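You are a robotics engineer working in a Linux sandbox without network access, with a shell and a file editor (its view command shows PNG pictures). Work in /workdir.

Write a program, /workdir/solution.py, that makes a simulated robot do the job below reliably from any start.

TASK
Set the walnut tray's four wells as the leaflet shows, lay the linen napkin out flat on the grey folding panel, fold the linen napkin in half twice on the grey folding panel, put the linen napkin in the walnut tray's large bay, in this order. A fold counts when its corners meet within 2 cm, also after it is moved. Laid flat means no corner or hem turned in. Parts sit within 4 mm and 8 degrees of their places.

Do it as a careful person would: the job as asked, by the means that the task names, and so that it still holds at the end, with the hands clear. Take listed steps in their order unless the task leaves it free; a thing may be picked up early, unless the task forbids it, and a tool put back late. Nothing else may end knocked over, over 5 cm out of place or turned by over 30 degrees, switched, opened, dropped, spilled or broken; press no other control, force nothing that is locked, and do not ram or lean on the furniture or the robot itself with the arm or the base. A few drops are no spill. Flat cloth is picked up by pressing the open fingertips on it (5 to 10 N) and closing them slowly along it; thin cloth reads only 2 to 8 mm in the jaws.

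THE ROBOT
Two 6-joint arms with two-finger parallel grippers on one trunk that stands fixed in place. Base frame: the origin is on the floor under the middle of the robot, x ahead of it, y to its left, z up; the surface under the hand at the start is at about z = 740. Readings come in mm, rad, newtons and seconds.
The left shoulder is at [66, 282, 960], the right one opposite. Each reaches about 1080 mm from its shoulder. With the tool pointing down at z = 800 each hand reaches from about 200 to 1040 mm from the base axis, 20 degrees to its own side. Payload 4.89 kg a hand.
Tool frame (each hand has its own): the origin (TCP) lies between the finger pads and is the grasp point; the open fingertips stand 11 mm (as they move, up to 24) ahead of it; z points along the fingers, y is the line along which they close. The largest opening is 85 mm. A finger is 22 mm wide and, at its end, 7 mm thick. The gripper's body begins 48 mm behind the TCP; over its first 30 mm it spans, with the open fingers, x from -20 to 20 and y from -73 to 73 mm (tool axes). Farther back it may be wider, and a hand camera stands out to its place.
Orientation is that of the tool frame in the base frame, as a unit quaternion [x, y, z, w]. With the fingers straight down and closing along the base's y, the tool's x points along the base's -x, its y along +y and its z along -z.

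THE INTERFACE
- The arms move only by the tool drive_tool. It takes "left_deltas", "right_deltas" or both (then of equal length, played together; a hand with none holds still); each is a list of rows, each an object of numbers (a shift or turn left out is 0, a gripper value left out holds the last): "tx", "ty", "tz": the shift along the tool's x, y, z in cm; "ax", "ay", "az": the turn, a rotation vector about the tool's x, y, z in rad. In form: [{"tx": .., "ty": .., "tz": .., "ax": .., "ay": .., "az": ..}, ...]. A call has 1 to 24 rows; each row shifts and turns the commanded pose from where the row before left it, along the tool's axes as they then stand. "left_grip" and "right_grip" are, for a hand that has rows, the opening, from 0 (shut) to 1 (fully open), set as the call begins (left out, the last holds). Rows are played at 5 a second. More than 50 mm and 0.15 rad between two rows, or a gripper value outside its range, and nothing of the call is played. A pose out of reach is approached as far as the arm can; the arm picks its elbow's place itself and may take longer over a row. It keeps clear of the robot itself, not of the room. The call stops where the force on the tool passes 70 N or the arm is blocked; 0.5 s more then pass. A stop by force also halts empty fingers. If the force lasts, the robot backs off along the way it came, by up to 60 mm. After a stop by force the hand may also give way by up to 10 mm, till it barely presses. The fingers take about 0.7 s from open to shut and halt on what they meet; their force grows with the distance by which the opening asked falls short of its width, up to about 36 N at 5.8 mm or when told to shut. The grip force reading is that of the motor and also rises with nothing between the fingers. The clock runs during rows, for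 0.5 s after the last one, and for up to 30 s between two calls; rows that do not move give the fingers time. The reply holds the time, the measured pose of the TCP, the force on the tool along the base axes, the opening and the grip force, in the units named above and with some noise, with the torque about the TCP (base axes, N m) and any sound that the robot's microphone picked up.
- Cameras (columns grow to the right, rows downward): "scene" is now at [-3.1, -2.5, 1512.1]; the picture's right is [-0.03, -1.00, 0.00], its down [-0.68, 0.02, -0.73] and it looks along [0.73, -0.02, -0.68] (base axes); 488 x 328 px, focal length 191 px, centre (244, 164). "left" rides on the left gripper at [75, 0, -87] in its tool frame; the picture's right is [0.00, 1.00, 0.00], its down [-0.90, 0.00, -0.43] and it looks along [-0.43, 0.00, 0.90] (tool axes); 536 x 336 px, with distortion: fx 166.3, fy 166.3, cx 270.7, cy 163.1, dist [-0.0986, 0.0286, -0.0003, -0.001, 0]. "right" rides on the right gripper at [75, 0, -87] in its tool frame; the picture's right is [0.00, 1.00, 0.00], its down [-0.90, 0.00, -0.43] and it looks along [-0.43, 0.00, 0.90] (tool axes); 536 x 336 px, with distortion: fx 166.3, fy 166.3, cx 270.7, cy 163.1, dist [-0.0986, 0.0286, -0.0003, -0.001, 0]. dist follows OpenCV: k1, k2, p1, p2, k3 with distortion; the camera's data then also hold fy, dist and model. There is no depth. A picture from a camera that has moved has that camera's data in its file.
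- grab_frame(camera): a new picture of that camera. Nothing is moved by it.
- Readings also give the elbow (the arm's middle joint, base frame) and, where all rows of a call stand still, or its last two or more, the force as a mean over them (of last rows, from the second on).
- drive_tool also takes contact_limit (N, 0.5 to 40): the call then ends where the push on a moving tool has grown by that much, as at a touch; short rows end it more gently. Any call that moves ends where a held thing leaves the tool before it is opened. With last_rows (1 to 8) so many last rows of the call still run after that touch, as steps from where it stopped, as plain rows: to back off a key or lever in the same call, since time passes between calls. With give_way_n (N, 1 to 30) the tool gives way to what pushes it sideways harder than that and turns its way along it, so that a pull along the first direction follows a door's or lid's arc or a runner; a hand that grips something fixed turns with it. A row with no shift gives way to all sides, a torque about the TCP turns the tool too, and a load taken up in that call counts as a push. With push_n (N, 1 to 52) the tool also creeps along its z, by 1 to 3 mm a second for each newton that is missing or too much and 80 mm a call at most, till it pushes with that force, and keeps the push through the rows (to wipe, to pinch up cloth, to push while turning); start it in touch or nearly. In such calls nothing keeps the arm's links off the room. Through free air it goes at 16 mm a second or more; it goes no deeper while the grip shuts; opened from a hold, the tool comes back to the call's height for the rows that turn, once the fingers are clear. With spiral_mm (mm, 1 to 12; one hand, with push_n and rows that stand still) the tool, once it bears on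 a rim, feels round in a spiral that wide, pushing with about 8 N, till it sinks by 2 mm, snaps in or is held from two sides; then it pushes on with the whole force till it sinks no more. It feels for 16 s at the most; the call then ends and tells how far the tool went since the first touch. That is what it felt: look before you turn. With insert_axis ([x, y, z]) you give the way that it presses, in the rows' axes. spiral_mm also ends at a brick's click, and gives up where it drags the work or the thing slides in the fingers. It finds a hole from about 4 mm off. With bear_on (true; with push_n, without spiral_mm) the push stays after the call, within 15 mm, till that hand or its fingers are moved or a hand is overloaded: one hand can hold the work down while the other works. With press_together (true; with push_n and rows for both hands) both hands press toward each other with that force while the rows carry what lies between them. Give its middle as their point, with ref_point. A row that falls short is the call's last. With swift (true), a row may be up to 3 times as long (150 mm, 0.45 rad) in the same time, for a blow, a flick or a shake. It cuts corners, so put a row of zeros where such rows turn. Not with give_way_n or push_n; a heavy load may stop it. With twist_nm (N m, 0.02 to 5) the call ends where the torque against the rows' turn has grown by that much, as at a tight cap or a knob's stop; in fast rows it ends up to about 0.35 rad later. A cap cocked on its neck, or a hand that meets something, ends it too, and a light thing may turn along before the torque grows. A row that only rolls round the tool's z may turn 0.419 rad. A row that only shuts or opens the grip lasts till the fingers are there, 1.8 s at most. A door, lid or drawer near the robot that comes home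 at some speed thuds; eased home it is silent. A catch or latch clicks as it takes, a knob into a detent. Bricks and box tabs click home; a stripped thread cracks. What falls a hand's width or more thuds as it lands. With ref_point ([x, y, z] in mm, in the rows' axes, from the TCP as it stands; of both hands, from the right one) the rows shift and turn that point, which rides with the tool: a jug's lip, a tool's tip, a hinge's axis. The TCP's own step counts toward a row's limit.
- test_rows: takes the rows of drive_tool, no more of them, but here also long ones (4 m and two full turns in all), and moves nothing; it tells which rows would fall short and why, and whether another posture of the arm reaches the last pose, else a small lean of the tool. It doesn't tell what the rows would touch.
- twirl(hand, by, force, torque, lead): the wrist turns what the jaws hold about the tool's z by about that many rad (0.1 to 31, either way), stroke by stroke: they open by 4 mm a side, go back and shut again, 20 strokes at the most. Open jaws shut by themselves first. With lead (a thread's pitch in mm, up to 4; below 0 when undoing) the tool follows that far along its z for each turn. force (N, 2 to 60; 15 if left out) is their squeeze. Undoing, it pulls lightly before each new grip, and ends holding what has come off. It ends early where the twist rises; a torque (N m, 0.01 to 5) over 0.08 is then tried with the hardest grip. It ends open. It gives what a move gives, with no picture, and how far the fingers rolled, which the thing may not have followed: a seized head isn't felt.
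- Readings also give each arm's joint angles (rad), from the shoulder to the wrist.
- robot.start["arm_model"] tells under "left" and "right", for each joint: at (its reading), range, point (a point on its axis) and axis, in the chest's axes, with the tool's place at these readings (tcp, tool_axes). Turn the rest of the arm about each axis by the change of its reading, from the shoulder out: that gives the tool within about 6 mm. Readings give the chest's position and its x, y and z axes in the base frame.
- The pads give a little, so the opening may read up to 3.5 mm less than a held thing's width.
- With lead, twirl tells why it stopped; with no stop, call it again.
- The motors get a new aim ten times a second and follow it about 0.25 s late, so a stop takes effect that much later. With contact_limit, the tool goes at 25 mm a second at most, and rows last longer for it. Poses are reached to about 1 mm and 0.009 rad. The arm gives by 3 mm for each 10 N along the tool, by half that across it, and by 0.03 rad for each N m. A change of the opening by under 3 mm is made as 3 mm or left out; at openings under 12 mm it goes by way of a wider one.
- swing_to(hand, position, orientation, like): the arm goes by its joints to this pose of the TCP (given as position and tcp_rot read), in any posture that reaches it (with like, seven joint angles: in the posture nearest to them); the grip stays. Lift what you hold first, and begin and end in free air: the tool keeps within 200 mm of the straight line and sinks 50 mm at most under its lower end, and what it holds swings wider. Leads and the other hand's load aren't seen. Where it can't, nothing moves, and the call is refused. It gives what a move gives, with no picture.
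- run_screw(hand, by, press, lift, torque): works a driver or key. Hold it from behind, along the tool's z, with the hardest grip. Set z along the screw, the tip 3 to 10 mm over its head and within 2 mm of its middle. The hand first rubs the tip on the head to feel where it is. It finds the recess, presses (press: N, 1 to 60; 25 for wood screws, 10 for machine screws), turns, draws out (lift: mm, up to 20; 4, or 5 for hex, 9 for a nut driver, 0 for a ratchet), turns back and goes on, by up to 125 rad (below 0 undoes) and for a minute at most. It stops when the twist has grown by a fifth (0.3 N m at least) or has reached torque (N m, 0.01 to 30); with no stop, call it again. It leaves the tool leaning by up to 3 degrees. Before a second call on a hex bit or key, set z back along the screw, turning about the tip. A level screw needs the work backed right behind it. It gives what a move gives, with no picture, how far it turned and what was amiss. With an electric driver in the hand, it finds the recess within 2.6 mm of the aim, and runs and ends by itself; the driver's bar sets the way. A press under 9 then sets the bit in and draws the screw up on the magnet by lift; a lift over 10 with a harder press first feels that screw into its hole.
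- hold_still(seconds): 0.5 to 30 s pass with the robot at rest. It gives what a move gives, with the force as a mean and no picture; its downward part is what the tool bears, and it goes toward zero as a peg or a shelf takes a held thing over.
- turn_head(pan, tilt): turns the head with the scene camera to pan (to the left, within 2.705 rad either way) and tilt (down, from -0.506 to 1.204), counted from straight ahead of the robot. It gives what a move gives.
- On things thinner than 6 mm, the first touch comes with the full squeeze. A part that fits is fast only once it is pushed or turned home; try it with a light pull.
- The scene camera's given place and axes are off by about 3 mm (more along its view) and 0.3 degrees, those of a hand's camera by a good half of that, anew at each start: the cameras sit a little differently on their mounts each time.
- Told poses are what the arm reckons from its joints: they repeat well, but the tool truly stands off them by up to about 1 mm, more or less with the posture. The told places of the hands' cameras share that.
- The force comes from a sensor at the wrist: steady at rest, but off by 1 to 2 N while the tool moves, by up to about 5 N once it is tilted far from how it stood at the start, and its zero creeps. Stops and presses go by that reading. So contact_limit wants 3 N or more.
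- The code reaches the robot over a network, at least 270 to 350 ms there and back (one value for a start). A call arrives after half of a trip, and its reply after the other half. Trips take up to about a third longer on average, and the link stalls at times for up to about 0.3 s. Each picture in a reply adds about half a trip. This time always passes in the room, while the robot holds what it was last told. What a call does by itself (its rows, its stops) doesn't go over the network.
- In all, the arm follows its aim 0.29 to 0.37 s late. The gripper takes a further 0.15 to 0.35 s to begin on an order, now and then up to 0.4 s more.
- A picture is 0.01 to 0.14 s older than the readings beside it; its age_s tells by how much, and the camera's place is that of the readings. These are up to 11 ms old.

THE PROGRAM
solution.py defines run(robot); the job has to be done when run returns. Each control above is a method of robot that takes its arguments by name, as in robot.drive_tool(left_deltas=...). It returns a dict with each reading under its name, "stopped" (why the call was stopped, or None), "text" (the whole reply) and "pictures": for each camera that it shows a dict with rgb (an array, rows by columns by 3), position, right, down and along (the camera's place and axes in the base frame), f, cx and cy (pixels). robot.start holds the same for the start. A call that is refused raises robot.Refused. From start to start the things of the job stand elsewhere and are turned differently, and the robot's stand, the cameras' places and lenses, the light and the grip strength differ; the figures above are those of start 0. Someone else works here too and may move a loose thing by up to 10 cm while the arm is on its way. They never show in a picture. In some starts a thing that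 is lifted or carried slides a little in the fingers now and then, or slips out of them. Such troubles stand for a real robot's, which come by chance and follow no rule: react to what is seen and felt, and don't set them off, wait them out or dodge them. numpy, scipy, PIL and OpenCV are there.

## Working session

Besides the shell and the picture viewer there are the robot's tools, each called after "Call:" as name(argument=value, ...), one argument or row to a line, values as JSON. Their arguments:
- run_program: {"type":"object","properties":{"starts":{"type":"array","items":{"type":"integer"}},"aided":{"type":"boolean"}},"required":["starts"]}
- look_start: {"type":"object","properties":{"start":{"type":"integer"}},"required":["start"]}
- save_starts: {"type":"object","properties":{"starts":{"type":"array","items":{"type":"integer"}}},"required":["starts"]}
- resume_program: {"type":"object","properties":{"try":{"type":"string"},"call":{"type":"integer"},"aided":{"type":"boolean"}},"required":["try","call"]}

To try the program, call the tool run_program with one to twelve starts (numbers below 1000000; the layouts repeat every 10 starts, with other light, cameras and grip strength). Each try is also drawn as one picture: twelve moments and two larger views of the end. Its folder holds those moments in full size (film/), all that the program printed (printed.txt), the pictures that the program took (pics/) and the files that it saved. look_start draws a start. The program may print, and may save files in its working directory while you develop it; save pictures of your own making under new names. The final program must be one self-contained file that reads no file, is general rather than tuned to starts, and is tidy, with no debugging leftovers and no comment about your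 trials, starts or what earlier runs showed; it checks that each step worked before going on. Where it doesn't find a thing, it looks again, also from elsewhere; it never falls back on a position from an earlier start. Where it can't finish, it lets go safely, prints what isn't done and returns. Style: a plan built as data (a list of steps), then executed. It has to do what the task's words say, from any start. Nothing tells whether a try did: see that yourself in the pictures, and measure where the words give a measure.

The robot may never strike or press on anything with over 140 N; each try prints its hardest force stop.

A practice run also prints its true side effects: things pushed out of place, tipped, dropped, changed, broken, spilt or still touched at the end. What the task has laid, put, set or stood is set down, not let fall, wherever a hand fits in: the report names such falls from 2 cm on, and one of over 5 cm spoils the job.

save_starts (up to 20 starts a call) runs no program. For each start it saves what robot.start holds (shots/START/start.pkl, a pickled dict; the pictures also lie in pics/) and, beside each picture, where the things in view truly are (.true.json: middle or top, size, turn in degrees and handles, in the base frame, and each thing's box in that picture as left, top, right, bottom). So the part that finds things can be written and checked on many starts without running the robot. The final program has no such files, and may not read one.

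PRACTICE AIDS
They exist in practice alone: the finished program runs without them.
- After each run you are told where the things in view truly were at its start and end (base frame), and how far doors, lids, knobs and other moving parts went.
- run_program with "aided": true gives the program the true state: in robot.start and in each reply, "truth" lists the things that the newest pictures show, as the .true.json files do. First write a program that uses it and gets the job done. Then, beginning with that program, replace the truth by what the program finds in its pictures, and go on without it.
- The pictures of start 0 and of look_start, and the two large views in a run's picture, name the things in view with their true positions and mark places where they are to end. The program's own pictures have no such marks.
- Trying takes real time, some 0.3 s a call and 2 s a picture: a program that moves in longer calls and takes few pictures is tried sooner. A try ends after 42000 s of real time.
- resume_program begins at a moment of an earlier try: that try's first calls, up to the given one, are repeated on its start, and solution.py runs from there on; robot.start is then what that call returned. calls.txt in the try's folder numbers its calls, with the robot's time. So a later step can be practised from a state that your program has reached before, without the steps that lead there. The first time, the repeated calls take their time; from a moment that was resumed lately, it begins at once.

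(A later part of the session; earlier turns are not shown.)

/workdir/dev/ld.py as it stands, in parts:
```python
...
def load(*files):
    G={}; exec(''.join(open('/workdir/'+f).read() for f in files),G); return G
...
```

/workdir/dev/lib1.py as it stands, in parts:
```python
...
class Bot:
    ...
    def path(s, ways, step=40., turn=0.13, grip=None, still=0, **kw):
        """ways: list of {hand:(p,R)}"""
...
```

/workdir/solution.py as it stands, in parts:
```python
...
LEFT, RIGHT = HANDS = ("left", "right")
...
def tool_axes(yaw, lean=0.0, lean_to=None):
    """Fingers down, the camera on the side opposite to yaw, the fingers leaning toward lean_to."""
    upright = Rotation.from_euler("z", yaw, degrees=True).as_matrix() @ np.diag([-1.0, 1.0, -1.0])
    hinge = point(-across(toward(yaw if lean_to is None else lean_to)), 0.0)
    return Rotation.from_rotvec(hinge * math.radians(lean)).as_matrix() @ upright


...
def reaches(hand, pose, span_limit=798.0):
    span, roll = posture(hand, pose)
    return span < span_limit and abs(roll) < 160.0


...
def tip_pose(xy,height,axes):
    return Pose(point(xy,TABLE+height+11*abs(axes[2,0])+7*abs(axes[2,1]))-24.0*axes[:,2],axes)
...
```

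```bash
cd /workdir; cat src/b_see.py src/e_main.py
```

```text
# ---------------------------------------------------------------- seeing

class Colours:
    """Sampled colours as brightness and as log ratios of red and of blue to green."""

    def __init__(self, rgb):
        red, green, blue = np.moveaxis(np.maximum(np.nan_to_num(rgb), 0.0) + 4.0, -1, 0)
        self.seen = np.isfinite(rgb[..., 0])
        self.light = (red + green + blue) / 3.0
        self.red, self.blue = np.log(red / green), np.log(blue / green)
        self.warmth = self.red - self.blue
        self.neutral = self.seen & (abs(self.red) < 0.17) & (abs(self.blue) < 0.2)
        self.table = (self.red < -0.15) & (self.blue > 0.15)
        self.wood = (self.red > 0.12) & (self.blue < 0.03) & (self.blue > -0.45)
        self.orange = (self.red > 0.12) & (self.blue < -0.3)
        self.green = (self.red < -0.07) & (self.blue < -0.28)
        self.pink = (self.red > 0.28) & (self.blue > 0.08)


def sample(view, points):
    """The picture's colours at points of the room, NaN outside the picture."""
    pixels = view.pixels(points).astype(np.float32)
    grid = pixels.reshape(-1, pixels.shape[-2], 2)
    rgb = cv2.remap(view.rgb, grid[..., 0], grid[..., 1], cv2.INTER_LINEAR,
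                    borderMode=cv2.BORDER_CONSTANT, borderValue=(np.nan,) * 3)
    return rgb.reshape(*pixels.shape[:-1], 3)


class Chart(Colours):
    """A picture redrawn as seen from straight above, true to scale at the height z."""

    def __init__(self, view, low, high, z, cell):
        self.low, self.cell = np.array(low, float), cell
        self.xy = np.stack(np.meshgrid(np.arange(low[0], high[0], cell), np.arange(low[1], high[1], cell),
                                       indexing="ij"), -1)
        super().__init__(sample(view, point(self.xy, z)))

    def ring_mean(self, values, inner, outer):
        """The mean of values over a ring round every cell."""
        half = int(outer / self.cell) + 1
        radius = np.hypot(*np.mgrid[-half:half + 1, -half:half + 1]) * self.cell
        ring = ((radius >= inner) & (radius <= outer)).astype(np.float32)
        return cv2.filter2D(values.astype(np.float32), -1, ring / ring.sum(), borderType=cv2.BORDER_CONSTANT)

    def all_round(self, values, radius, count=16):
        """The values at that distance from every cell, one layer for each direction."""
        return np.array([ndimage.shift(values, step / self.cell, order=1, mode="nearest")
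                         for step in circle((0.0, 0.0), radius, count)])

    def largest(self, mask, speck):
        """The largest patch of a mask with its holes filled, ignoring whatever is narrower than speck."""
        size = max(int(speck / self.cell), 1)
        labels, count = ndimage.label(ndimage.binary_opening(mask, np.ones((size, size))))
        if not count:
            return np.zeros_like(mask)
        return ndimage.binary_fill_holes(labels == 1 + np.argmax(np.bincount(labels.ravel())[1:]))

    def area(self, mask):
        return mask.sum() * self.cell ** 2


WORKTOP = (520.0, -860.0), (1060.0, 600.0)


def circle(centre, radii, count=48):
    angles = np.linspace(0.0, 2 * math.pi, count, endpoint=False)
    return np.asarray(centre)[:2] + np.multiply.outer(radii, np.stack([np.cos(angles), np.sin(angles)], -1))


def best_near(cost, start, steps):
    """The minimum of cost near start, for first steps of the given sizes."""
    start = np.asarray(start, float)
    simplex = np.vstack([start, start + np.diag(steps)])
    return optimize.minimize(cost, start, method="Nelder-Mead",
                             options={"initial_simplex": simplex, "xatol": 0.03, "fatol": 1e-4}).x


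def tumbler_likeness(chart):
    inside, rim, outside = (chart.all_round(chart.light, radius) + 1.0 for radius in (18.0, 26.0, 33.0))
    hollow, edged = (np.clip(8.0 * (1.0 - darker / rim), -0.5, 1.0).mean(axis=0) for darker in (inside, outside))
    plain = np.clip(5.0 * chart.ring_mean(chart.neutral, 0, 27) - 3.5, 0.0, 1.0)
    return np.maximum(hollow, 0.0) ** 2 * np.clip(edged / 0.7, 0.0, 1.0) * plain


def mousse_likeness(chart):
    berry = np.minimum(chart.ring_mean(chart.red > 0.35, 0, 11) / 0.2, 1.0)
    cream = chart.neutral & (chart.light > 0.75 * ndimage.maximum_filter(chart.light, int(50 / chart.cell)))
    rim = np.clip(chart.ring_mean(cream, 13, 19) - 0.4 * chart.ring_mean(cream, 24, 30), 0.0, 1.0)
    return 1.2 * berry * rim ** 2


def cake_likeness(chart):
    top = chart.ring_mean(chart.light, 3, 11) + 1.0
    crust = np.clip(4.0 * (top - chart.ring_mean(chart.light, 15, 19)) / top, 0.0, 1.0)
    crust *= np.clip(chart.ring_mean(chart.red > 0.15, 11, 17) / 0.85, 0.0, 1.0) ** 3
    return crust * (chart.ring_mean(chart.orange, 0, 11) - 2.0 * chart.ring_mean(chart.orange, 24, 32))


def macaron_likeness(colour):
    def likeness(chart):
        shell = getattr(chart, colour)
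        return chart.ring_mean(shell, 0, 21) - 0.5 * chart.ring_mean(shell, 24, 30)
    return likeness


# grips: ever narrower openings, tried till it is held with the force hold; tips: the fingertips' height over its foot;
# face and rings: the height and the radii of what shows its middle from above
Dessert = namedtuple("Dessert", "name width height grips hold tips face rings likeness")
CAKE_GRIPS = tuple(np.arange(39.2, 36.5, -0.4))
MACARON_GRIPS = tuple(np.arange(43.8, 42.1, -0.2))
TUMBLER = Dessert("espresso tumbler", 56.0, 56.0, (50.0,), 10.0, 24.0, 56.0, (20.0, 30.0), tumbler_likeness)
MOUSSE = Dessert("mousse glass", 46.0, 52.0, (40.0,), 10.0, 18.0, 41.0, (15.0, 24.0), mousse_likeness)
CAKE = Dessert("fluted cake", 40.0, 41.0, CAKE_GRIPS, 1.1, 10.0, 38.0, (4.0, 19.0), cake_likeness)
PISTACHIO = Dessert("pistachio macaron", 44.0, 23.0, MACARON_GRIPS, 1.3, 7.0, 18.0, (18.0, 24.0),
                    macaron_likeness("green"))
RASPBERRY = PISTACHIO._replace(name="raspberry macaron", likeness=macaron_likeness("pink"))
DESSERTS = TUMBLER, MOUSSE, CAKE, PISTACHIO, RASPBERRY


def spot(view, dessert, foot=TABLE + 2.5, near=None, within=150.0):
    """Where a dessert stands upright in the picture, or None."""
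    box = WORKTOP if near is None else (near[:2] - within - 40.0, near[:2] + within + 40.0)
    chart = Chart(view, *box, foot + dessert.face, 2.0 if near is None else 1.5)
    likeness = dessert.likeness(chart) * (chart.ring_mean(chart.seen, 0, 24) > 0.9)
    if near is not None:
        away = np.linalg.norm(chart.xy - near[:2], axis=-1)
        likeness = np.where((likeness > 0.5) & (away < within), likeness + 0.002 * (within - away), 0.0)
    best = np.unravel_index(np.argmax(likeness), likeness.shape)
    return chart.xy[best] if likeness[best] > 0.5 else None


def middle(view, dessert, guess, foot):
    """The point near guess round which the dessert, seen from above, looks alike on all sides."""
    radii = np.arange(*dessert.rings, 0.7)

    def unevenness(xy):
        rgb = np.nan_to_num(sample(view, point(circle(xy, radii), foot + dessert.face)))
        return np.abs(rgb - np.median(rgb, axis=1, keepdims=True)).mean()
    start = min((guess + np.array(step) for step in itertools.product((-2.0, 0.0, 2.0), repeat=2)), key=unevenness)
    return best_near(unevenness, start, (1.0, 1.0))


def slate_share(view, xy, dessert, panel):
    """How much of the ground round a dessert, seen from above, is the slate."""
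    above = view.origin[2] - TABLE
    ring = circle(xy, dessert.width / 2 * above / (above - dessert.height) + 5.0)
    ground = Colours(sample(view, point(ring, TABLE + 2.5)))
    return np.mean(~ground.table & (ring[:, 1] > panel[1][1] + 4.0) & (ring[:, 0] > panel[0][0] - 30.0))


class Tray(namedtuple("Tray", "x y turn")):
    """The tray's place. In its own axes the wells run along +u, left to right, and the bay lies toward +v."""

    HALF = np.array([128.0, 154.0])
    BAY_FROM, BAY_MIDDLE = -80.0, (0.0, 38.0)
    FLOOR, BOARD, RIM = TABLE + 7.0, TABLE + 11.0, TABLE + 17.0
    WELLS = np.array([[-93.5, -117.5], [-29.0, -117.5], [32.5, -117.5], [93.5, -117.5]])
    WELL_RADII = 21.7, 22.7, 22.9, 24.2

    def place(self, uv):
        u = toward(self.turn)
        return np.array(self[:2]) + np.asarray(uv, float) @ np.array([u, across(u)])

    def local(self, xy):
        u = toward(self.turn)
        return (np.asarray(xy, float)[..., :2] - self[:2]) @ np.array([u, across(u)]).T

    def corners(self):
        return self.place(self.HALF * np.array([[-1, -1], [1, -1], [1, 1], [-1, 1]]))

    def outline_fit(self, view, width=1.5):
        """How well the tray's outline parts wood from ground in the picture."""
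        share = np.linspace(-0.95, 0.95, 50)
        normals = np.repeat([[1.0, 0.0], [-1.0, 0.0], [0.0, 1.0], [0.0, -1.0]], len(share), axis=0)
        edge = (normals + np.tile(share, 4)[:, None] * abs(normals[:, ::-1])) * self.HALF
        wall_shows = np.sum((self.local(view.origin) - edge) * normals, -1) > 0.0
        z = np.where(wall_shows, TABLE, np.where(edge[:, 1] > self.BAY_FROM, self.RIM, self.BOARD))
        inner, outer = (Colours(sample(view, point(self.place(edge + side * normals), z))) for side in (-width, width))
        step = np.clip(inner.warmth, -0.1, 0.4) - np.clip(outer.warmth, -0.1, 0.4)
        usable = inner.seen & outer.seen & ~(inner.neutral & outer.neutral & (inner.light + outer.light < 150.0))
        return np.sum(step * usable) / max(usable.sum(), 60)

    def wells_fit(self, view, wells=range(4), width=0.8):
        """How well the rims of these wells show in the picture."""
        total = 0.0
        for well in wells:
            radii = self.WELL_RADII[well] + np.array([-width, width])
            rim = Colours(sample(view, point(circle(self.place(self.WELLS[well]), radii), self.BOARD)))
            step = np.clip(np.log(rim.light[1] / rim.light[0]), -0.08, 0.15)
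            total += np.mean(step * rim.seen.all(axis=0) * (rim.warmth.min(axis=0) > 0.15))
        return total / 4.0

    def fitted(self, view, wells=()):
        """This place adjusted to the picture, by the outline and the given empty wells."""
        tray = self
        for width in (8.0, 3.0):
            tray = Tray(*best_near(lambda p: -Tray(*p).outline_fit(view, width), tray, (width, width, width / 3)))
        return Tray(*best_near(lambda p: -Tray(*p).outline_fit(view) - 2.0 * Tray(*p).wells_fit(view, wells),
                               tray, (1.0, 1.0, 0.4)))


def find_tray(view, like=None):
    """The tray's place in a picture that shows it whole, or None. With like, the turn nearest to that one."""
    chart = Chart(view, *WORKTOP, Tray.BOARD, 3.0)
    wood = chart.largest(chart.wood, 18.0)
    if not 0.6 < chart.area(wood) / (4 * Tray.HALF.prod()) < 1.3:
        return None
    centre, _, turn = cv2.minAreaRect(chart.xy[wood].astype(np.float32))
    trays = [Tray(*centre, wrapped(turn + quarter)) for quarter in (0, 90, 180, 270)]
    if like is not None:
        return min(trays, key=lambda tray: abs(wrapped(tray.turn - like.turn))).fitted(view)
    return max((tray.fitted(view) for tray in trays),
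               key=lambda tray: tray.outline_fit(view, 3.0) + 4.0 * tray.wells_fit(view, width=2.0))


PANEL_SIZE = 420.0


def find_panel(views):
    """The near right and far left corners of the grey panel, or None."""
    votes = 0.0
    for view in views:
        chart = Chart(view, WORKTOP[0], (1160.0, WORKTOP[1][1]), TABLE, 2.0)
        grey = chart.largest(chart.neutral & (chart.light > 1.15 * np.median(chart.light[chart.table]))
                             & (chart.xy[..., 0] > chart.xy[chart.largest(chart.table, 10.0)][:, 0].min() + 20.0), 40.0)
        votes = votes + grey - chart.table.astype(np.float32)
    size = int(PANEL_SIZE / chart.cell)
    score = cv2.matchTemplate(votes.astype(np.float32), np.ones((size, size), np.float32), cv2.TM_CCORR)
    best = np.unravel_index(np.argmax(score), score.shape)
    return (chart.xy[best], chart.xy[best] + PANEL_SIZE) if score[best] > 0.4 * size * size else None


def mount_error(shots, tray):
    """How far the hand's camera sits off its told place (tool axes), from (picture, pose) shots of the empty tray."""
    def misfit(p):
        views = [View(picture, pose.axes @ p[3:]) for picture, pose in shots]
        return -sum(Tray(*p[:3]).outline_fit(view) + 2.0 * Tray(*p[:3]).wells_fit(view) for view in views)
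    singles = [tray.fitted(View(picture), range(4)) for picture, _ in shots]
    wells = np.concatenate([single.place(Tray.WELLS.mean(axis=0)) for single in singles])
    terms = np.vstack([np.hstack([np.eye(2), -pose.axes[:2, :2]]) for _, pose in shots])
    solved = np.linalg.lstsq(terms, wells, rcond=None)[0]
    turned = Tray(0.0, 0.0, singles[0].turn)
    found = [*(solved[:2] - turned.place(Tray.WELLS.mean(axis=0))), turned.turn, *solved[2:], 0.0]
    for _ in range(2):
        found = best_near(misfit, found, (0.7, 0.7, 0.3, 0.7, 0.7, 1.0))
    return found[3:]


# ---------------------------------------------------------------- the plan

# The wells count from the left for someone who has them in front of the bay, as on the leaflet.
PLAN = [
    ("look over the table", survey, ()),
    ("make room on the panel", make_room, ()),
    ("espresso tumbler into the first well", serve, (TUMBLER, 0)),
    ("mousse glass into the second well", serve, (MOUSSE, 1)),
    ("fluted cake into the third well", serve, (CAKE, 2)),
    ("pistachio macaron into the fourth well", serve, (PISTACHIO, 3)),
    ("raspberry macaron onto the pistachio one", serve, (RASPBERRY, 3, PISTACHIO)),
    #NAPKIN#
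]


def let_go_safely(rig):
    """Lower whatever the hands still hold, open them and take them clear."""
    holding = [hand for hand in HANDS if 0.5 < rig.opening(hand) < 60.0]
    if holding:
        rig.follow([{hand: at_height(rig.pose(hand), TABLE + 35.0) for hand in holding}], contact_limit=4.0)
        for hand in holding:
            rig.stay([hand], 2, grip=rig.opening(hand) + 15.0)
    rig.rest(*HANDS)


def run(robot):
    rig = Rig(robot)
    table = Table(rig)
    for number, (_, action, arguments) in enumerate(PLAN):
        try:
            action(table, *arguments)
        except (Trouble, robot.Refused) as trouble:
            print(f"Stopped: {trouble}. Not done:", "; ".join(step[0] for step in PLAN[number:]))
            try:
                let_go_safely(rig)
            except (Trouble, robot.Refused) as further:
                print(f"The hands may not be clear: {further}")
            return
    rig.rest(*HANDS)
    print("All steps are done.")
```

```bash
cd /workdir; cat src/c_serve.py; ls runs | tail -12
```

```text
# ---------------------------------------------------------------- the table as last seen

NAPKIN = 300.0
TRAY_MAY_SHIFT, TRAY_MAY_TURN = 44.0, 25.0
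SURVEY_SPOTS = {LEFT: [(705.0, 200.0), (700.0, 400.0), (700.0, 0.0), (850.0, 300.0)],
                RIGHT: [(750.0, -440.0), (700.0, -150.0), (700.0, -650.0), (850.0, -350.0)]}


def other(hand):
    return LEFT if hand == RIGHT else RIGHT


class Table:
    """What is known of the things on the table."""

    def __init__(self, rig):
        self.rig = rig
        self.panel = self.tray = self.tray_at_first = None
        self.places = {}
        self.served = []
        self.cloth = np.zeros((0, 2))

    def overviews(self, *hands):
        """Views from high above, one place after the other."""
        for spots in zip(*(SURVEY_SPOTS[hand] for hand in hands)):
            for hand, xy in zip(hands, spots):
                self.make_way(hand, xy)
                yield self.rig.look_down(hand, np.array(xy), 1135.0)

    def make_way(self, hand, xy):
        if gap(self.rig.pose(other(hand)).at, xy) < 450.0:
            self.rig.rest(other(hand))

    def note(self, view):
        """Take down the loose desserts and the napkin that an overview shows."""
        for dessert in DESSERTS:
            xy = None if dessert in self.served else spot(view, dessert)
            if xy is not None and gap(xy, view.origin) < 420.0:
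                self.places[dessert] = xy
        chart = Chart(view, *WORKTOP, TABLE + 8.0, 4.0)
        cloth = chart.largest(chart.orange & ~chart.wood, 30.0)
        if chart.area(cloth) > 0.2 * NAPKIN ** 2:
            self.cloth = chart.xy[::4, ::4][cloth[::4, ::4]]

    def seek(self, dessert):
        self.places.pop(dessert, None)
        for view in self.overviews(LEFT, RIGHT):
            self.note(view)
            if dessert in self.places:
                return
        raise Trouble(f"the {dessert.name} is nowhere seen standing")

    def seek_tray(self):
        for view in self.overviews(RIGHT):
            tray = find_tray(view, like=self.tray if self.served else None)
            if tray is not None and tray.outline_fit(view, 3.0) > 0.15:
                self.set_tray(tray)
                return
        raise Trouble("the tray is nowhere seen")

    def set_tray(self, tray):
        for dessert in self.served:
            self.places[dessert] = tray.place(self.tray.local(self.places[dessert]))
        self.tray = tray

    def free_wells(self, *beside):
        taken = [self.places[dessert] for dessert in (*self.served, *beside)]
        return [well for well, xy in enumerate(self.tray.place(Tray.WELLS)) if all(gap(xy, t) > 45.0 for t in taken)]

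    def look_at_wells(self, yaw=0.0):
        view = self.rig.look_down(RIGHT, self.tray.place(Tray.WELLS.mean(axis=0)), 935.0, yaw)
        self.set_tray(self.tray.fitted(view, self.free_wells()))

    def tray_stands(self, view):
        """Whether a view from close by shows the tray where it was."""
        tray = self.tray.fitted(view)
        moved = max(gap(a, b) for a, b in zip(tray.place(Tray.WELLS), self.tray.place(Tray.WELLS)))
        return tray.outline_fit(view, 3.0) > 0.15 and moved < 6.0

    def obstacles(self, beside=None):
        """Rows of x, y, radius and top for what stands on the table."""
        rows = [(*xy, 12.0, TABLE + 25.0) for xy in self.cloth]
        for dessert, xy in self.places.items():
            if dessert is not beside:
                stacked = dessert in self.served and dessert is RASPBERRY
                rows.append((*xy, dessert.width / 2 + 1.0, Tray.FLOOR + dessert.height * (2 if stacked else 1)))
        return np.array(rows).reshape(-1, 4)

    def napkin_room(self):
        """The near right and far left corners of where the napkin is to lie."""
        near, left = self.panel[0][0] + 12.0, self.panel[1][1] - 8.0
        return np.array([near, left - NAPKIN]), np.array([near + NAPKIN, left])


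def survey(table):
    """Find the panel, the tray and the desserts, and how the right hand's camera sits on its mount."""
    rig, views = table.rig, []
    rig.travel({hand: vantage(hand, np.array(SURVEY_SPOTS[hand][0]), 1135.0, 0.0) for hand in HANDS})
    for view in table.overviews(LEFT, RIGHT):
        views.append(view)
        table.note(view)
        table.panel = find_panel(views)
        if len(views) > 1 and table.panel is not None and len(table.places) == len(DESSERTS):
            break
    if table.panel is None:
        raise Trouble("the panel is nowhere seen")
    table.seek_tray()
    shots = []
    for yaw in (85.0, -85.0):
        rig.travel({RIGHT: vantage(RIGHT, table.tray.place(Tray.WELLS.mean(axis=0)), 935.0, yaw)}, clear=845.0)
        shots.append((rig.picture(RIGHT), rig.pose(RIGHT)))
    error = mount_error(shots, table.tray)
    if np.linalg.norm(error) < 10.0:
        rig.mount_error[RIGHT] = error
    table.set_tray(table.tray.fitted(View(shots[-1][0], shots[-1][1].axes @ rig.mount_error[RIGHT]), range(4)))
    table.tray_at_first = table.tray


# ---------------------------------------------------------------- room for the napkin

def intrusion(table, tray):
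    """How far the tray reaches into the napkin's room and a margin round it."""
    return tray.corners()[:, 1].max() - (table.napkin_room()[0][1] - 22.0)


def tray_aside(table):
    """The least shift and turn of the tray, within what is allowed, that clears the napkin's room best."""
    first = table.tray_at_first
    options = {Tray(first.x, first.y - shift, first.turn + turn): shift + 3.0 * abs(turn)
               for shift in np.linspace(0.0, TRAY_MAY_SHIFT, 12)
               for turn in np.linspace(-TRAY_MAY_TURN, TRAY_MAY_TURN, 21)}
    return min(options, key=lambda tray: 50.0 * max(intrusion(table, tray), 0.0) + options[tray])


def rim_hold(tray, uv, yaw, lean):
    axes = tool_axes(tray.turn + yaw, lean)
    tips = point(tray.place(uv), Tray.FLOOR + 2.0 + 11.0 * abs(axes[2, 0]))
    return Pose(tips - finger_length(10.0) * axes[:, 2], axes)


def best_rim_hold(tray, goal):
    """Where on the rim the tray can be led to its goal with the least twist on the fingers."""
    shift, turn = np.array(goal[:2]) - tray[:2], math.radians(goal.turn - tray.turn)
    holds = [((side * 123.0, v), yaw) for side in (-1, 1) for v in range(-50, 126, 25) for yaw in (90, -90)]
    holds += [((u, 149.0), yaw) for u in range(-100, 101, 25) for yaw in (0, 180)]
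    options = []
    for (uv, yaw), lean in itertools.product(holds, range(-24, 25, 8)):
        poses = [rim_hold(t, uv, yaw, lean) for t in (tray, goal)]
        if all(reaches(RIGHT, raised(pose, z)) and pose.at[0] < FARTHEST for pose in poses for z in (0.0, 60.0)):
            arm = (tray.place(uv) + goal.place(uv) - tray[:2] - goal[:2]) / 2
            twist = abs(turn * (Tray.HALF ** 2).sum() / 3 - across(arm) @ shift)
            options.append((twist + 30.0 * abs(lean), uv, yaw, lean))
    if not options:
        raise Trouble("the tray's rim is out of reach")
    return min(options)[1:]


def make_room(table):
    """Slide the tray a little aside where it lies on the part of the panel that the napkin needs."""
    rig, goal = table.rig, tray_aside(table)
    for _ in range(3):
        tray = table.tray
        allowed = (gap(tray, table.tray_at_first) < TRAY_MAY_SHIFT + 3.0
                   and abs(wrapped(tray.turn - table.tray_at_first.turn)) < TRAY_MAY_TURN + 2.5)
        if allowed and intrusion(table, tray) < max(intrusion(table, goal), 0.0) + 6.0:
            return
        goal = goal._replace(turn=tray.turn + wrapped(goal.turn - tray.turn))
        hold = best_rim_hold(tray, goal)
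        start = rim_hold(tray, *hold)
        rig.travel({RIGHT: raised(start, 20.0)}, clear=845.0, grip=30.0)
        if table.tray_stands(rig.view(RIGHT)) and not rig.move(RIGHT, start, step=8.0, contact_limit=8.0):
            rig.stay([RIGHT], 4, grip=0.0)
            stages = [Tray(*(np.array(tray) + share * (np.array(goal) - tray))) for share in np.linspace(0.1, 1, 10)]
            if rig.opening(RIGHT) > 5.0:
                rig.move(RIGHT, *(rim_hold(stage, *hold) for stage in stages), contact_limit=30.0)
            rig.stay([RIGHT], 2, grip=30.0)
        table.seek_tray()
        table.look_at_wells()


# ---------------------------------------------------------------- the desserts

LIGHTEST_HOLD = 0.35
Sighting = namedtuple("Sighting", "xy foot askew")
Held = namedtuple("Held", "hand dessert height yaw lean")


def hold_pose(dessert, xy, foot, yaw, lean):
    """The pose in which the hand holds a dessert that stands at xy with its foot at that height."""
    axes = tool_axes(yaw, lean)
    lowest = finger_length(dessert.width) * -axes[2, 2] + 11.0 * abs(axes[2, 0])
    return Pose(point(xy, foot + dessert.tips + lowest), axes)


def can_hold(hand, pose):
    return reaches(hand, pose) and reaches(hand, raised(pose, 75.0))


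def clearance(xy, yaw, reach, obstacles):
    """The room between each obstacle and fingers that stand out by reach to both sides of xy."""
    side, apart = across(toward(yaw)), obstacles[:, :2] - xy
    beside = apart - np.clip(apart @ side, -reach, reach)[:, None] * side
    return np.linalg.norm(beside, axis=1) - obstacles[:, 2] - 13.0


def roomiest_yaw(table, hand, dessert, xy, lean, liked):
    """The yaw near the liked one in which the open fingers have room round the dessert, or None."""
    obstacles = table.obstacles(beside=dessert)
    scores = {yaw: np.min(clearance(xy, yaw, dessert.width / 2 + 22.0, obstacles), initial=20.0)
              - 0.04 * abs(wrapped(yaw - liked))
              for yaw in liked + np.arange(-180.0, 180.0, 10.0)
              if can_hold(hand, hold_pose(dessert, xy, TABLE, yaw, lean))}
    return max(scores, key=scores.get, default=None)


def well_approach(tray, dessert, well):
    """The yaw and lean for setting a dessert into a well, the fingers as near crosswise to the row as can be."""
    options = [(2.0 * abs(lean) + abs(skew) + 0.02 * abs(wrapped(yaw)), wrapped(yaw), lean)
               for way, skew, lean in itertools.product((0, 180), range(-45, 46, 15), range(-28, 29, 4))
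               for yaw in [tray.turn + way + skew]
               if can_hold(RIGHT, hold_pose(dessert, tray.place(Tray.WELLS[well]), Tray.FLOOR, yaw, lean))]
    if not options:
        raise Trouble("the well is out of reach")
    return min(options)[1:]


def sight(table, hand, dessert, yaw):
    """Look at a dessert from straight above. None if it is gone from there or the hand is too short."""
    for _ in range(3):
        table.make_way(hand, table.places[dessert])
        view = table.rig.look_down(hand, table.places[dessert], 935.0, yaw)
        xy = spot(view, dessert, near=table.places[dessert])
        if xy is None:
            table.seek(dessert)
            return None
        table.places[dessert] = xy
        if gap(xy, view.origin) < 18.0:
            if np.all(abs(table.tray.local(xy)) < Tray.HALF + dessert.width / 2):
                foot, askew = Tray.FLOOR + 2.0, True
                if PISTACHIO in table.served and gap(xy, table.places[PISTACHIO]) < 25.0:
                    foot = Tray.FLOOR + PISTACHIO.height
            else:
                share = slate_share(view, xy, dessert, table.panel)
                foot, askew = TABLE + 5.0 * min(share / 0.6, 1.0), 0.1 < share < 0.4
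            table.places[dessert] = middle(view, dessert, xy, foot)
            return Sighting(table.places[dessert], foot, askew)
    return None


def pick_up(table, hand, dessert, seen, yaw, lean):
    """Close the fingers gently round the dessert. None if it was not where it had been seen."""
    rig, pose = table.rig, hold_pose(dessert, seen.xy, seen.foot, yaw, lean)
    over = raised(pose, dessert.height - dessert.tips + 10.0)
    rig.travel({hand: over}, clear=848.0, grip=dessert.width + 20.0)
    xy = spot(rig.view(hand), dessert, seen.foot, near=seen.xy)
    if xy is not None and gap(xy, seen.xy) > 15.0:
        table.places[dessert] = xy
        return None
    if not rig.move(hand, pose, step=8.0, contact_limit=6.0):
        for grip in dessert.grips:
            for opening in (dessert.grips[0] + 4.0, grip, None):
                rig.stay([hand], 1, grip=opening)
            if rig.squeeze(hand) >= dessert.hold:
                break
        if rig.squeeze(hand) > LIGHTEST_HOLD:
            return Held(hand, dessert, rig.pose(hand).at[2] - seen.foot, yaw, lean)
    rig.stay([hand], 2, grip=dessert.width + 20.0)
    rig.move(hand, over, step=20.0)
    return None


def carry(table, held, goal, yaw, floor=TABLE):
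    """Carry a dessert low over the table to goal, turning it to yaw and rising only over what is in the way."""
    rig, dessert = table.rig, held.dessert
    start = rig.pose(held.hand)
    rolls = [posture(held.hand, pose)[1] for pose in (start, Pose(point(goal, start.at[2]), tool_axes(yaw, held.lean)))]
    turn = wrapped(yaw - held.yaw)
    turn -= 360.0 * round((turn - rolls[1] + rolls[0]) / 360.0)
    shares = np.linspace(0.0, 1.0, 2 + int(max(gap(start.at, goal) / 25.0, abs(turn) / 8.0)))
    places = start.at[:2] + shares[:, None] * (goal - start.at[:2])
    yaws = held.yaw + shares * turn
    obstacles, floors = table.obstacles(beside=dessert), []
    for xy, angle in zip(places, yaws):
        touched = ((clearance(xy, angle, dessert.width / 2 + 12.0, obstacles) < 4.0)
                   | (np.linalg.norm(obstacles[:, :2] - xy, axis=1) < obstacles[:, 2] + dessert.width / 2 + 7.0))
        over_tray = np.all(abs(table.tray.local(xy)) < Tray.HALF + 60.0)
        floors.append(np.max(obstacles[touched, 3], initial=max(floor, Tray.RIM if over_tray else TABLE + 5.0)))
    floors = ndimage.maximum_filter1d(floors, 3, mode="nearest")
    steps = abs(np.subtract.outer(range(len(shares)), range(len(shares))))
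    heights = np.max(floors - 15.0 * steps, axis=1) + 12.0 + held.height
    stop = rig.move(held.hand, *(Pose(point(xy, z), tool_axes(angle, held.lean))
                                 for xy, z, angle in zip(places, heights, yaws)), step=30.0)
    table.places[dessert] = rig.pose(held.hand).at[:2]
    return None if stop else held._replace(yaw=yaw)


def let_go(table, hand, dessert):
    rig = table.rig
    rig.stay([hand], 2, grip=dessert.width + 12.0)
    rig.move(hand, at_height(rig.pose(hand), max(rig.pose(hand).at[2], 848.0)), step=25.0)


def set_down(table, held, xy, foot):
    """Lower a dessert till it stands and let go. Gives by how much it came to rest too high."""
    rig, hand = table.rig, held.hand
    pose = Pose(point(xy, foot + held.height), tool_axes(held.yaw, held.lean))
    deepest = -6.0 if rig.squeeze(hand) > 10.0 else 0.3
    for height, step in ((12.0, 15.0), (7.0, 3.0), (deepest, 1.2)):
        if rig.move(hand, raised(pose, height), step=step, contact_limit=3.5):
            break
    too_high = rig.pose(hand).at[2] - pose.at[2]
    table.places[held.dessert] = np.array(xy)
    let_go(table, hand, held.dessert)
    return too_high


def free_spot(table, hand, dessert):
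    """A clear place on the panel that both hands reach."""
    spots = [np.array([x, table.panel[1][1] - inset]) for x in (740.0, 680.0, 780.0) for inset in range(80, 300, 40)]
    obstacles = table.obstacles(beside=dessert)

    def worth(xy):
        room = np.min(np.linalg.norm(obstacles[:, :2] - xy, axis=1) - obstacles[:, 2], initial=90.0)
        return min(room, np.max(abs(table.tray.local(xy)) - Tray.HALF)) - 0.05 * abs(xy[1] + 50.0)
    return max((xy for xy in spots if can_hold(hand, hold_pose(dessert, xy, TABLE, 0.0, 0.0))), key=worth)


def to_panel(table, held):
    """Stand a held dessert upright on the panel."""
    xy = free_spot(table, held.hand, held.dessert)
    table.make_way(held.hand, xy)
    fits = [yaw for yaw in (held.yaw, 0.0) if can_hold(held.hand, hold_pose(held.dessert, xy, TABLE, yaw, held.lean))]
    carried = carry(table, held, xy, fits[0] if fits else 0.0)
    if carried:
        set_down(table, carried, xy, TABLE)
    else:
        let_go(table, held.hand, held.dessert)


def to_well(table, held, well, foot, yaw):
    """Set a held dessert into a well. Gives by how much it came to rest too high, or None if it did not get there."""
    xy, side = table.tray.place(Tray.WELLS[well]), across(toward(table.tray.turn))
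    ways_in = [way for way in (xy + 70.0 * side, xy - 70.0 * side)
               if can_hold(RIGHT, hold_pose(held.dessert, way, foot, yaw, held.lean))]
    way_in = min(ways_in, key=lambda way: gap(way, table.places[held.dessert]), default=xy)
    carried = carry(table, held, way_in, yaw)
    if carried and not table.tray_stands(table.rig.view(RIGHT)):
        to_panel(table, carried)
        table.seek_tray()
        table.look_at_wells()
        return None
    carried = carried and carry(table, carried, xy, yaw, floor=foot)
    if not carried:
        let_go(table, RIGHT, held.dessert)
        return None
    return set_down(table, carried, xy, foot)


def offset_from_well(table, dessert, well, foot, yaw):
    """How far the dessert is seen to stand off the middle of its well."""
    view = table.rig.look_down(RIGHT, table.tray.place(Tray.WELLS[well]), 935.0, yaw)
    if not table.tray_stands(view):
        table.seek_tray()
        view = table.rig.look_down(RIGHT, table.tray.place(Tray.WELLS[well]), 935.0, yaw)
    xy = spot(view, dessert, foot, near=table.places[dessert])
    if xy is None:
        return math.inf
    table.places[dessert] = middle(view, dessert, xy, foot)
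    table.set_tray(table.tray.fitted(view, table.free_wells(dessert)))
    return gap(table.places[dessert], table.tray.place(Tray.WELLS[well]))


def serve(table, dessert, well, on=None):
    """Set a dessert into a well, or on the dessert in it. Where it cannot go straight, it goes by way of the panel."""
    foot = Tray.FLOOR + (on.height if on else 0.0)
    doubts = 0
    for _ in range(14):
        if dessert not in table.places:
            table.seek(dessert)
        yaw, lean = well_approach(table.tray, dessert, well)
        xy = table.places[dessert]
        direct = can_hold(RIGHT, hold_pose(dessert, xy + 25.0 * unit(xy - SHOULDER[RIGHT][:2]), TABLE, 0.0, 0.0))
        hand = RIGHT if direct or xy[1] < -150.0 else LEFT
        liked = yaw if hand == RIGHT else 0.0
        seen = sight(table, hand, dessert, liked)
        if seen is None:
            continue
        straight = hand == RIGHT and not seen.askew
        for grip_lean in ([lean] if straight else []) + [0.0, 8.0, 16.0, 24.0]:
            grip_yaw = roomiest_yaw(table, hand, dessert, seen.xy, grip_lean, liked)
            if grip_yaw is not None:
                break
        else:
            raise Trouble(f"the {dessert.name} is out of reach")
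        held = pick_up(table, hand, dessert, seen, grip_yaw, grip_lean)
        if held and not (straight and grip_lean == lean):
            to_panel(table, held)
        elif held:
            too_high = to_well(table, held, well, foot, yaw)
            if too_high is not None and offset_from_well(table, dessert, well, foot, yaw) < 2.8:
                doubts += 1
                if too_high < 2.5 or doubts > 2:
                    table.served.append(dessert)
                    return
    raise Trouble(f"the {dessert.name} does not sit in its place")
026_start180
026_start184
026_start190
026_start194
027_start200
027_start204
027_start210
027_start214
027_start220
027_start224
027_start230
027_start234
```

View /workdir/start0/pics/000_scene.png

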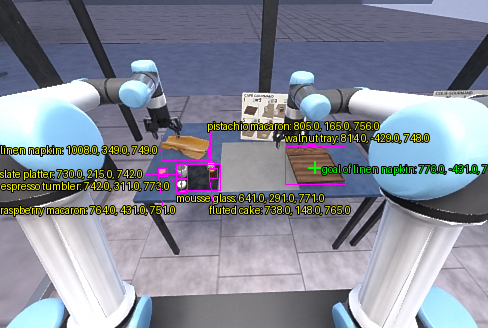

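```bash
cd /workdir; ls runs | grep -E '^02[23]'; ls runs/022_start*/ | grep -E 'top' | sort | uniq -c; ls runs/023_start*/ | grep top | sort | uniq -c; cat dev/mont.py; for r in runs/022_start* runs/023_start*; do echo $r; grep -E ' d \[' $r/log.txt | tail -3 | cut -c1-140; done
```

```text
022_start70
022_start74
022_start79
023_start100
023_start104
023_start110
023_start84
023_start90
023_start94
      3 v_a3_top.png
      2 v_b4_top.png
      3 v_a3_top.png
      3 v_b4_top.png
      3 v_c4_top.png
      3 v_d4_top.png
import sys,cv2,numpy as np,os
def mont(files,out='tmp/a.png',cols=3,sc=1.2,crop=None,rot=False):
    ims=[]
    for f in files:
        im=cv2.imread(f) if isinstance(f,str) else f
        if crop: im=im[crop[1]:crop[3],crop[0]:crop[2]]
        if rot: im=im[::-1,::-1]
        im=cv2.resize(im,None,fx=sc,fy=sc,interpolation=cv2.INTER_CUBIC if sc>=1 else cv2.INTER_AREA)
        if isinstance(f,str): cv2.putText(im,os.path.basename(f)[:-4],(5,18),0,.6,(0,255,0),2)
        ims.append(im)
    H=max(i.shape[0] for i in ims);W=max(i.shape[1] for i in ims)
    ims=[cv2.copyMakeBorder(i,0,H-i.shape[0],0,W-i.shape[1],0) for i in ims]
    while len(ims)%cols: ims.append(ims[0]*0)
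    cv2.imwrite(out,np.vstack([np.hstack(ims[i:i+cols]) for i in range(0,len(ims),cols)]))
if __name__=='__main__':
    import argparse
    a=argparse.ArgumentParser();a.add_argument('files',nargs='+');a.add_argument('-o',default='tmp/a.png');a.add_argument('-c',type=int,default=3);a.add_argument('-s',type=float,default=1.2);a.add_argument('--crop',type=int,nargs=4);a.add_argument('--rot',action='store_true')
    a=a.parse_args();mont(a.files,a.o,a.c,a.s,a.crop,a.rot)
runs/022_start70
97 half [[980,-185,741],[935,-26,855],[637,-27,849],[680,-208,749]] 0.62 868.0 d [165, 298, 186, 301, 378, 313]
103 down [[984,-223,741],[980,-169,748],[682,-192,745],[687,-195,745]] 0.48 761.0 d [54, 299, 6, 298, 304, 294]
112 b4 [[984,-223,741],[982,-182,742],[678,-197,745],[682,-200,746]] 0.48 761.0 d [41, 304, 5, 303, 307, 301]
runs/022_start74
24 fetched [[1022,23,741],[887,-75,741],[811,221,741],[970,299,741]] 0.65 769.0 d [167, 306, 177, 281, 289, 383]
48 hang [[891,-185,806],[950,-203,1052],[943,-223,785],[995,-88,741]] 0.13 1062.0 d [62, 21, 145, 142, 64, 123]
67 a3 [[825,-219,742],[637,-204,741],[854,-213,745],[997,-92,741]] 0.52 777.0 d [189, 217, 187, 214, 30, 377]
runs/022_start79
95 half [[971,-161,741],[929,-27,863],[637,-23,877],[666,-179,744]] 0.52 882.0 d [140, 292, 159, 306, 361, 304]
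101 down [[975,-183,741],[962,-147,756],[670,-163,771],[673,-162,744]] 0.44 775.0 d [38, 292, 3, 303, 306, 289]
111 b4 [[976,-182,741],[962,-164,742],[677,-163,770],[673,-160,742]] 0.45 770.0 d [23, 285, 5, 304, 300, 289]
runs/023_start100
0 start [[986,214,741],[872,244,742],[1000,499,777],[1082,463,741]] 0.45 779.0 d [118, 285, 90, 267, 285, 303]
23 fetched [[975,25,741],[862,17,742],[964,298,758],[1038,288,741]] 0.51 766.0 d [113, 299, 75, 270, 273, 323]
runs/023_start104
0 start [[999,182,741],[868,201,742],[905,474,741],[1053,450,741]] 0.48 782.0 d [132, 275, 150, 273, 307, 310]
23 fetched [[999,182,741],[868,201,742],[905,474,741],[1053,450,741]] 0.48 782.0 d [132, 275, 150, 273, 307, 310]
runs/023_start110
155 c4 [[679,-75,741],[686,-194,753],[682,-130,761],[736,-8,748]] 0.27 792.0 d [119, 64, 133, 88, 55, 193]
173 hang [[711,-90,741],[759,-108,759],[686,-148,832],[689,-32,877]] 0.11 939.0 d [51, 83, 116, 62, 63, 103]
192 d4 [[777,-272,751],[745,-373,749],[702,-403,770],[823,-446,754]] 0.23 785.0 d [106, 52, 128, 180, 151, 107]
runs/023_start84
147 c4 [[656,-182,743],[678,-199,753],[710,-203,765],[698,-183,752]] 0.28 769.0 d [28, 32, 23, 42, 58, 26]
169 hang [[685,-178,742],[709,-192,751],[723,-199,807],[716,-178,747]] 0.11 920.0 d [28, 16, 22, 31, 43, 16]
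187 d4 [[754,-269,742],[707,-337,769],[715,-414,756],[736,-342,771]] 0.34 787.0 d [83, 77, 75, 75, 150, 29]
runs/023_start90
0 start [[986,214,741],[872,244,742],[1000,499,777],[1082,463,741]] 0.45 779.0 d [118, 285, 90, 267, 285, 303]
24 fetched [[986,214,741],[880,233,742],[1000,500,777],[1082,463,741]] 0.45 779.0 d [108, 293, 90, 267, 286, 306]
runs/023_start94
148 c4 [[634,-33,765],[632,-70,757],[659,-85,747],[706,-39,756]] 0.21 781.0 d [37, 31, 66, 72, 58, 80]
170 hang [[638,-46,756],[684,-89,742],[682,-86,824],[665,-49,865]] 0.09 937.0 d [63, 4, 41, 27, 59, 44]
188 d4 [[744,-323,758],[716,-362,760],[733,-419,752],[774,-450,756]] 0.29 782.0 d [48, 59, 51, 130, 97, 105]
```

```bash
cd /workdir; cat > tmp/r.py <<'E'
import sys; sys.path.insert(0,'/workdir')
from solution import *
def need(hand,xy,H,yaw,to):
    for lean in range(0,70):
        if reaches(hand,tip_pose(np.array(xy,float),H,tool_axes(yaw,lean,to))): return lean
for xy in [(908,-15),(908,10),(908,60),(890,-15),(870,-15)]:
    print(xy,[ (yaw,to,need(LEFT,xy,0,yaw,to)) for yaw,to in((-90,-90),(-70,-70),(-60,-60),(0,0))])
for xy in [(908,-135),(908,-60),(922,-25),(922,-75),(922,-175),(922,0),(922,75)]:
    print(xy,[ (yaw,to,need(RIGHT,xy,0,yaw,to),need(RIGHT,xy,160,yaw,to)) for yaw,to in((90,90),(0,0),(180,0))])
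E
python3 tmp/r.py
```

```text
(908, -15) [(-90, -90, 25), (-70, -70, 15), (-60, -60, 13), (0, 0, 12)]
(908, 10) [(-90, -90, 20), (-70, -70, 11), (-60, -60, 10), (0, 0, 9)]
(908, 60) [(-90, -90, 9), (-70, -70, 5), (-60, -60, 4), (0, 0, 4)]
(890, -15) [(-90, -90, 16), (-70, -70, 10), (-60, -60, 8), (0, 0, 8)]
(870, -15) [(-90, -90, 6), (-70, -70, 4), (-60, -60, 4), (0, 0, 4)]
(908, -135) [(90, 90, 0, 10), (0, 0, 0, 3), (180, 0, None, None)]
(908, -60) [(90, 90, 9, 23), (0, 0, 4, 9), (180, 0, None, None)]
(922, -25) [(90, 90, 25, 38), (0, 0, 11, 16), (180, 0, None, None)]
(922, -75) [(90, 90, 14, 29), (0, 0, 6, 11), (180, 0, None, None)]
(922, -175) [(90, 90, 0, 13), (0, 0, 0, 4), (180, 0, None, None)]
(922, 0) [(90, 90, 31, 42), (0, 0, 14, 18), (180, 0, None, None)]
(922, 75) [(90, 90, None, 59), (0, 0, 25, 29), (180, 0, 25, 29)]
```

```bash
cd /workdir; python3 dev/mont.py runs/023_start{84,94}/v_{b4,c4}_top.png runs/027_start{214,210}/v_{b4,c4}_top.png -c 4 -s 0.9
```

```text
(no output)
```

View /workdir/tmp/a.png

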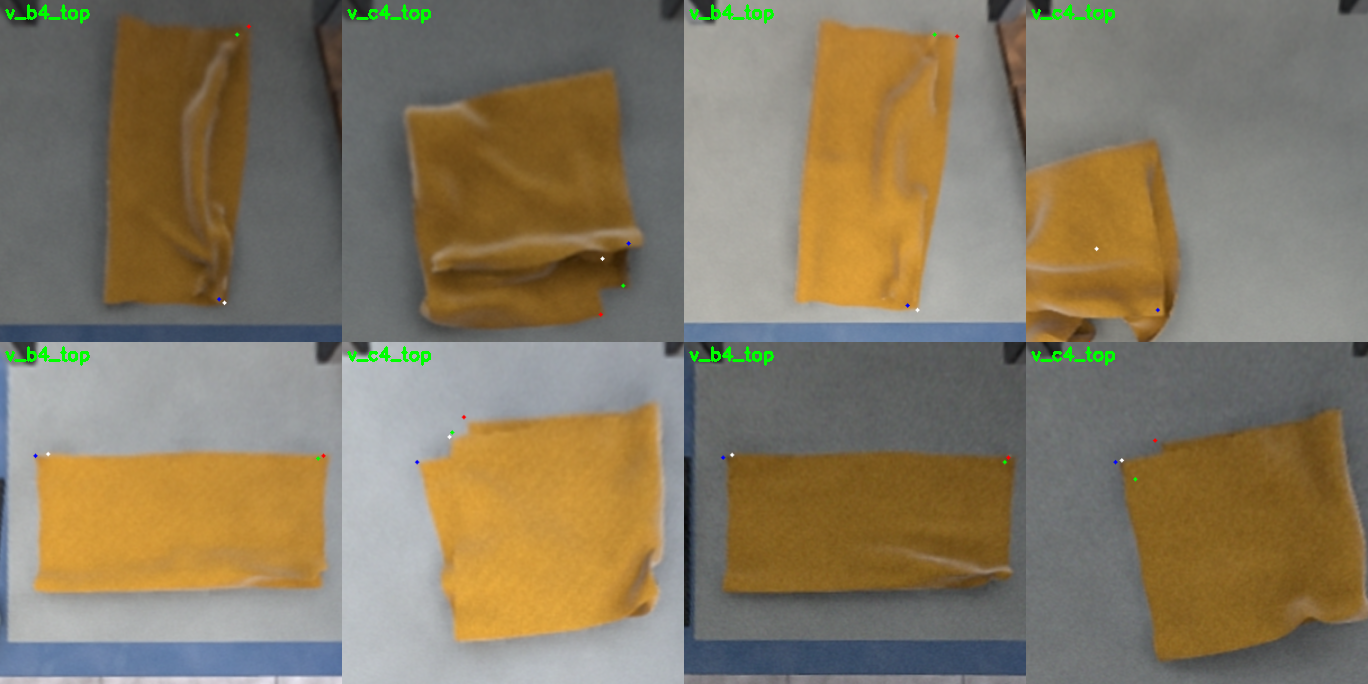

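```bash
cd /workdir; for s in 200 204 210 214 220 224 230 234; do echo == $s; grep -v 'pic#\|pinch ->\|quad' runs/027_start$s/log.txt | sed -n '/ b4 /,/ c4 /p' | cut -c1-170; done
```

```text
== 200
122 b4 [[829,-240,755],[823,-244,750],[845,65,754],[830,64,743]] 0.48 765.0 d [9, 310, 19, 304, 305, 308]
138 pinch 52 15 0 (4.5 8.4) dz (-2.6 -1.9) (0.7 2.3) drawn [[5,23],[6,22],[3,-24],[-1,-22]] 764.0
143 hang [[834,-100,766],[750,-138,748],[818,-61,741],[818,-69,758]] 0.10 912.0 d [94, 103, 19, 36, 49, 97]
143 4.5 8.4
163 c4 [[836,-71,741],[727,-78,742],[815,-32,748],[810,-43,751]] 0.28 773.0 d [109, 99, 12, 39, 45, 91]
== 204
121 b4 [[827,-251,742],[777,-243,753],[835,59,750],[836,55,751]] 0.49 763.0 d [52, 308, 4, 306, 310, 304]
138 pinch 52 23 0 (2.9 8.4) dz (-4.0 -3.1) (0.9 1.0) drawn [[10,24],[10,22],[-3,-19],[-3,-18]] 768.0
145 hang [[860,27,769],[806,21,755],[826,58,753],[831,49,769]] 0.08 920.0 d [56, 42, 19, 36, 49, 40]
145 2.9 2.9
163 c4 [[853,-78,741],[790,-63,741],[820,-47,744],[833,-58,741]] 0.28 770.0 d [65, 34, 17, 28, 45, 43]
== 210
130 b4 [[822,-245,749],[817,-241,746],[822,72,752],[825,62,752]] 0.48 767.0 d [7, 313, 10, 307, 317, 303]
144 pinch 66 15 0 (5.6 9.4) dz (-6.6 -1.2) (0.7 2.1) drawn [[-1,22],[0,21],[-11,-17],[-9,-18]] 774.0
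147    STOP stopped in row 1 (left hand): the arm was blocked (hand on the other arm); the commanded p
147 hang [[823,-222,750],[819,-220,746],[803,55,751],[809,46,751]] 0.40 772.0 d [6, 276, 11, 268, 278, 266]
147 2.8 9.4
168 c4 [[815,-68,741],[786,-53,740],[799,-38,746],[800,-43,747]] 0.26 777.0 d [33, 21, 5, 30, 34, 19]
== 214
124 b4 [[824,-244,752],[821,-238,748],[824,76,751],[826,62,750]] 0.49 761.0 d [8, 314, 14, 306, 320, 300]
140 pinch 66 23 0 (4.7 2.3) dz (-6.7 -5.7) (0.2 2.0) drawn [[7,29],[6,29],[2,-28],[2,-28]] 768.0
148 hang [[833,39,758],[827,44,758],[797,46,740],[816,57,764]] 0.09 915.0 d [8, 35, 33, 25, 41, 18]
148 2.3 2.3
165 c4 [[833,-63,741],[821,-54,741],[799,-27,747],[818,-52,744]] 0.27 765.0 d [15, 35, 32, 19, 50, 5]
== 220
134 b4 [[828,-241,745],[845,-229,753],[830,82,755],[824,67,742]] 0.52 757.0 d [22, 311, 21, 308, 323, 297]
158 pinch 52 15 6 (2.3 8.6) dz (-3.3 -2.4) (0.6 1.7) drawn [[0,23],[-3,19],[2,-17],[5,-19]] 760.0
166 hang [[800,46,755],[805,43,754],[828,65,752],[825,66,774]] 0.07 916.0 d [6, 32, 22, 37, 34, 36]
166 2.3 8.6
182 c4 [[808,-39,741],[806,-45,741],[838,-23,751],[836,-41,747]] 0.26 767.0 d [6, 40, 19, 29, 35, 31]
== 224
133 b4 [[824,-247,747],[829,-229,752],[820,85,749],[828,60,748]] 0.48 771.0 d [19, 314, 26, 307, 332, 289]
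185 pinch 52 23 6 (87.7 87.7) dz (-1.3 4.2) (-34.3 -36.7) drawn [[3,15],[6,17],[10,-20],[11,-23]] 769.0
== 230
138 b4 [[827,-242,752],[822,-238,747],[823,77,750],[827,64,750]] 0.49 761.0 d [8, 315, 14, 306, 319, 302]
170 pinch 66 15 6 (6.5 2.8) dz (-5.9 -5.3) (0.9 2.0) drawn [[19,40],[7,27],[1,-25],[1,-26]] 769.0
177 hang [[862,31,790],[823,37,761],[815,56,747],[822,53,767]] 0.09 920.0 d [49, 25, 21, 51, 68, 17]
177 3.1 2.8
195 c4 [[864,-103,741],[825,-67,741],[812,-39,746],[820,-55,746]] 0.28 772.0 d [53, 31, 18, 65, 83, 14]
== 234
135 b4 [[825,-248,751],[822,-239,747],[827,69,749],[829,57,750]] 0.49 760.0 d [10, 308, 12, 305, 317, 296]
206 pinch 66 23 6 (88.1 87.6) dz (-12.9 -6.2) (-34.4 -33.5) drawn [[0,23],[0,22],[8,-32],[7,-32]] 771.0
```

```bash
cd /workdir; python3 dev/mont.py runs/027_start{214,210,234}/v_c{0,1}_{left,right}.png -c 4 -s 0.7; python3 - <<'E'
import json,glob
f=glob.glob('/workdir/shots/0/pics/*scene*.true.json')[0]
for t in json.load(open(f))['things'] if isinstance(json.load(open(f)),dict) else json.load(open(f)):
    if 'napkin' in t['name'] or 'panel' in t['name']: print(t)
E
```

```text
{'name': 'linen napkin', 'centre': [1008.0, 349.0, 749.0], 'corners': [[988.0, 504.0, 741.0], [872.0, 244.0, 742.0], [1042.0, 191.0, 745.0], [1114.0, 477.0, 749.0]], 'top_z': 779.0, 'own_corners': [[986.0, 214.0, 741.0], [872.0, 244.0, 742.0], [1000.0, 499.0, 777.0], [1082.0, 463.0, 741.0]], 'lies_open': 0.45, 'box': [161, 135, 210, 160]}
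{'name': 'grey folding panel', 'top': [830.0, -100.0, 740.0], 'size': [420.0, 420.0], 'yaw': 0.0}[ WARN:0@0.055] global loadsave.cpp:275 findDecoder imread_('runs/027_start234/v_c0_left.png'): can't open/read file: check file path/integrity
Traceback (most recent call last):
  File "/workdir/dev/mont.py", line 18, in <module>
    a=a.parse_args();mont(a.files,a.o,a.c,a.s,a.crop,a.rot)
                     ~~~~^^^^^^^^^^^^^^^^^^^^^^^^^^^^^^^^^^
  File "/workdir/dev/mont.py", line 8, in mont
    im=cv2.resize(im,None,fx=sc,fy=sc,interpolation=cv2.INTER_CUBIC if sc>=1 else cv2.INTER_AREA)
cv2.error: OpenCV(4.12.0) /io/opencv/modules/imgproc/src/resize.cpp:4208: error: (-215:Assertion failed) !ssize.empty() in function 'resize'
```

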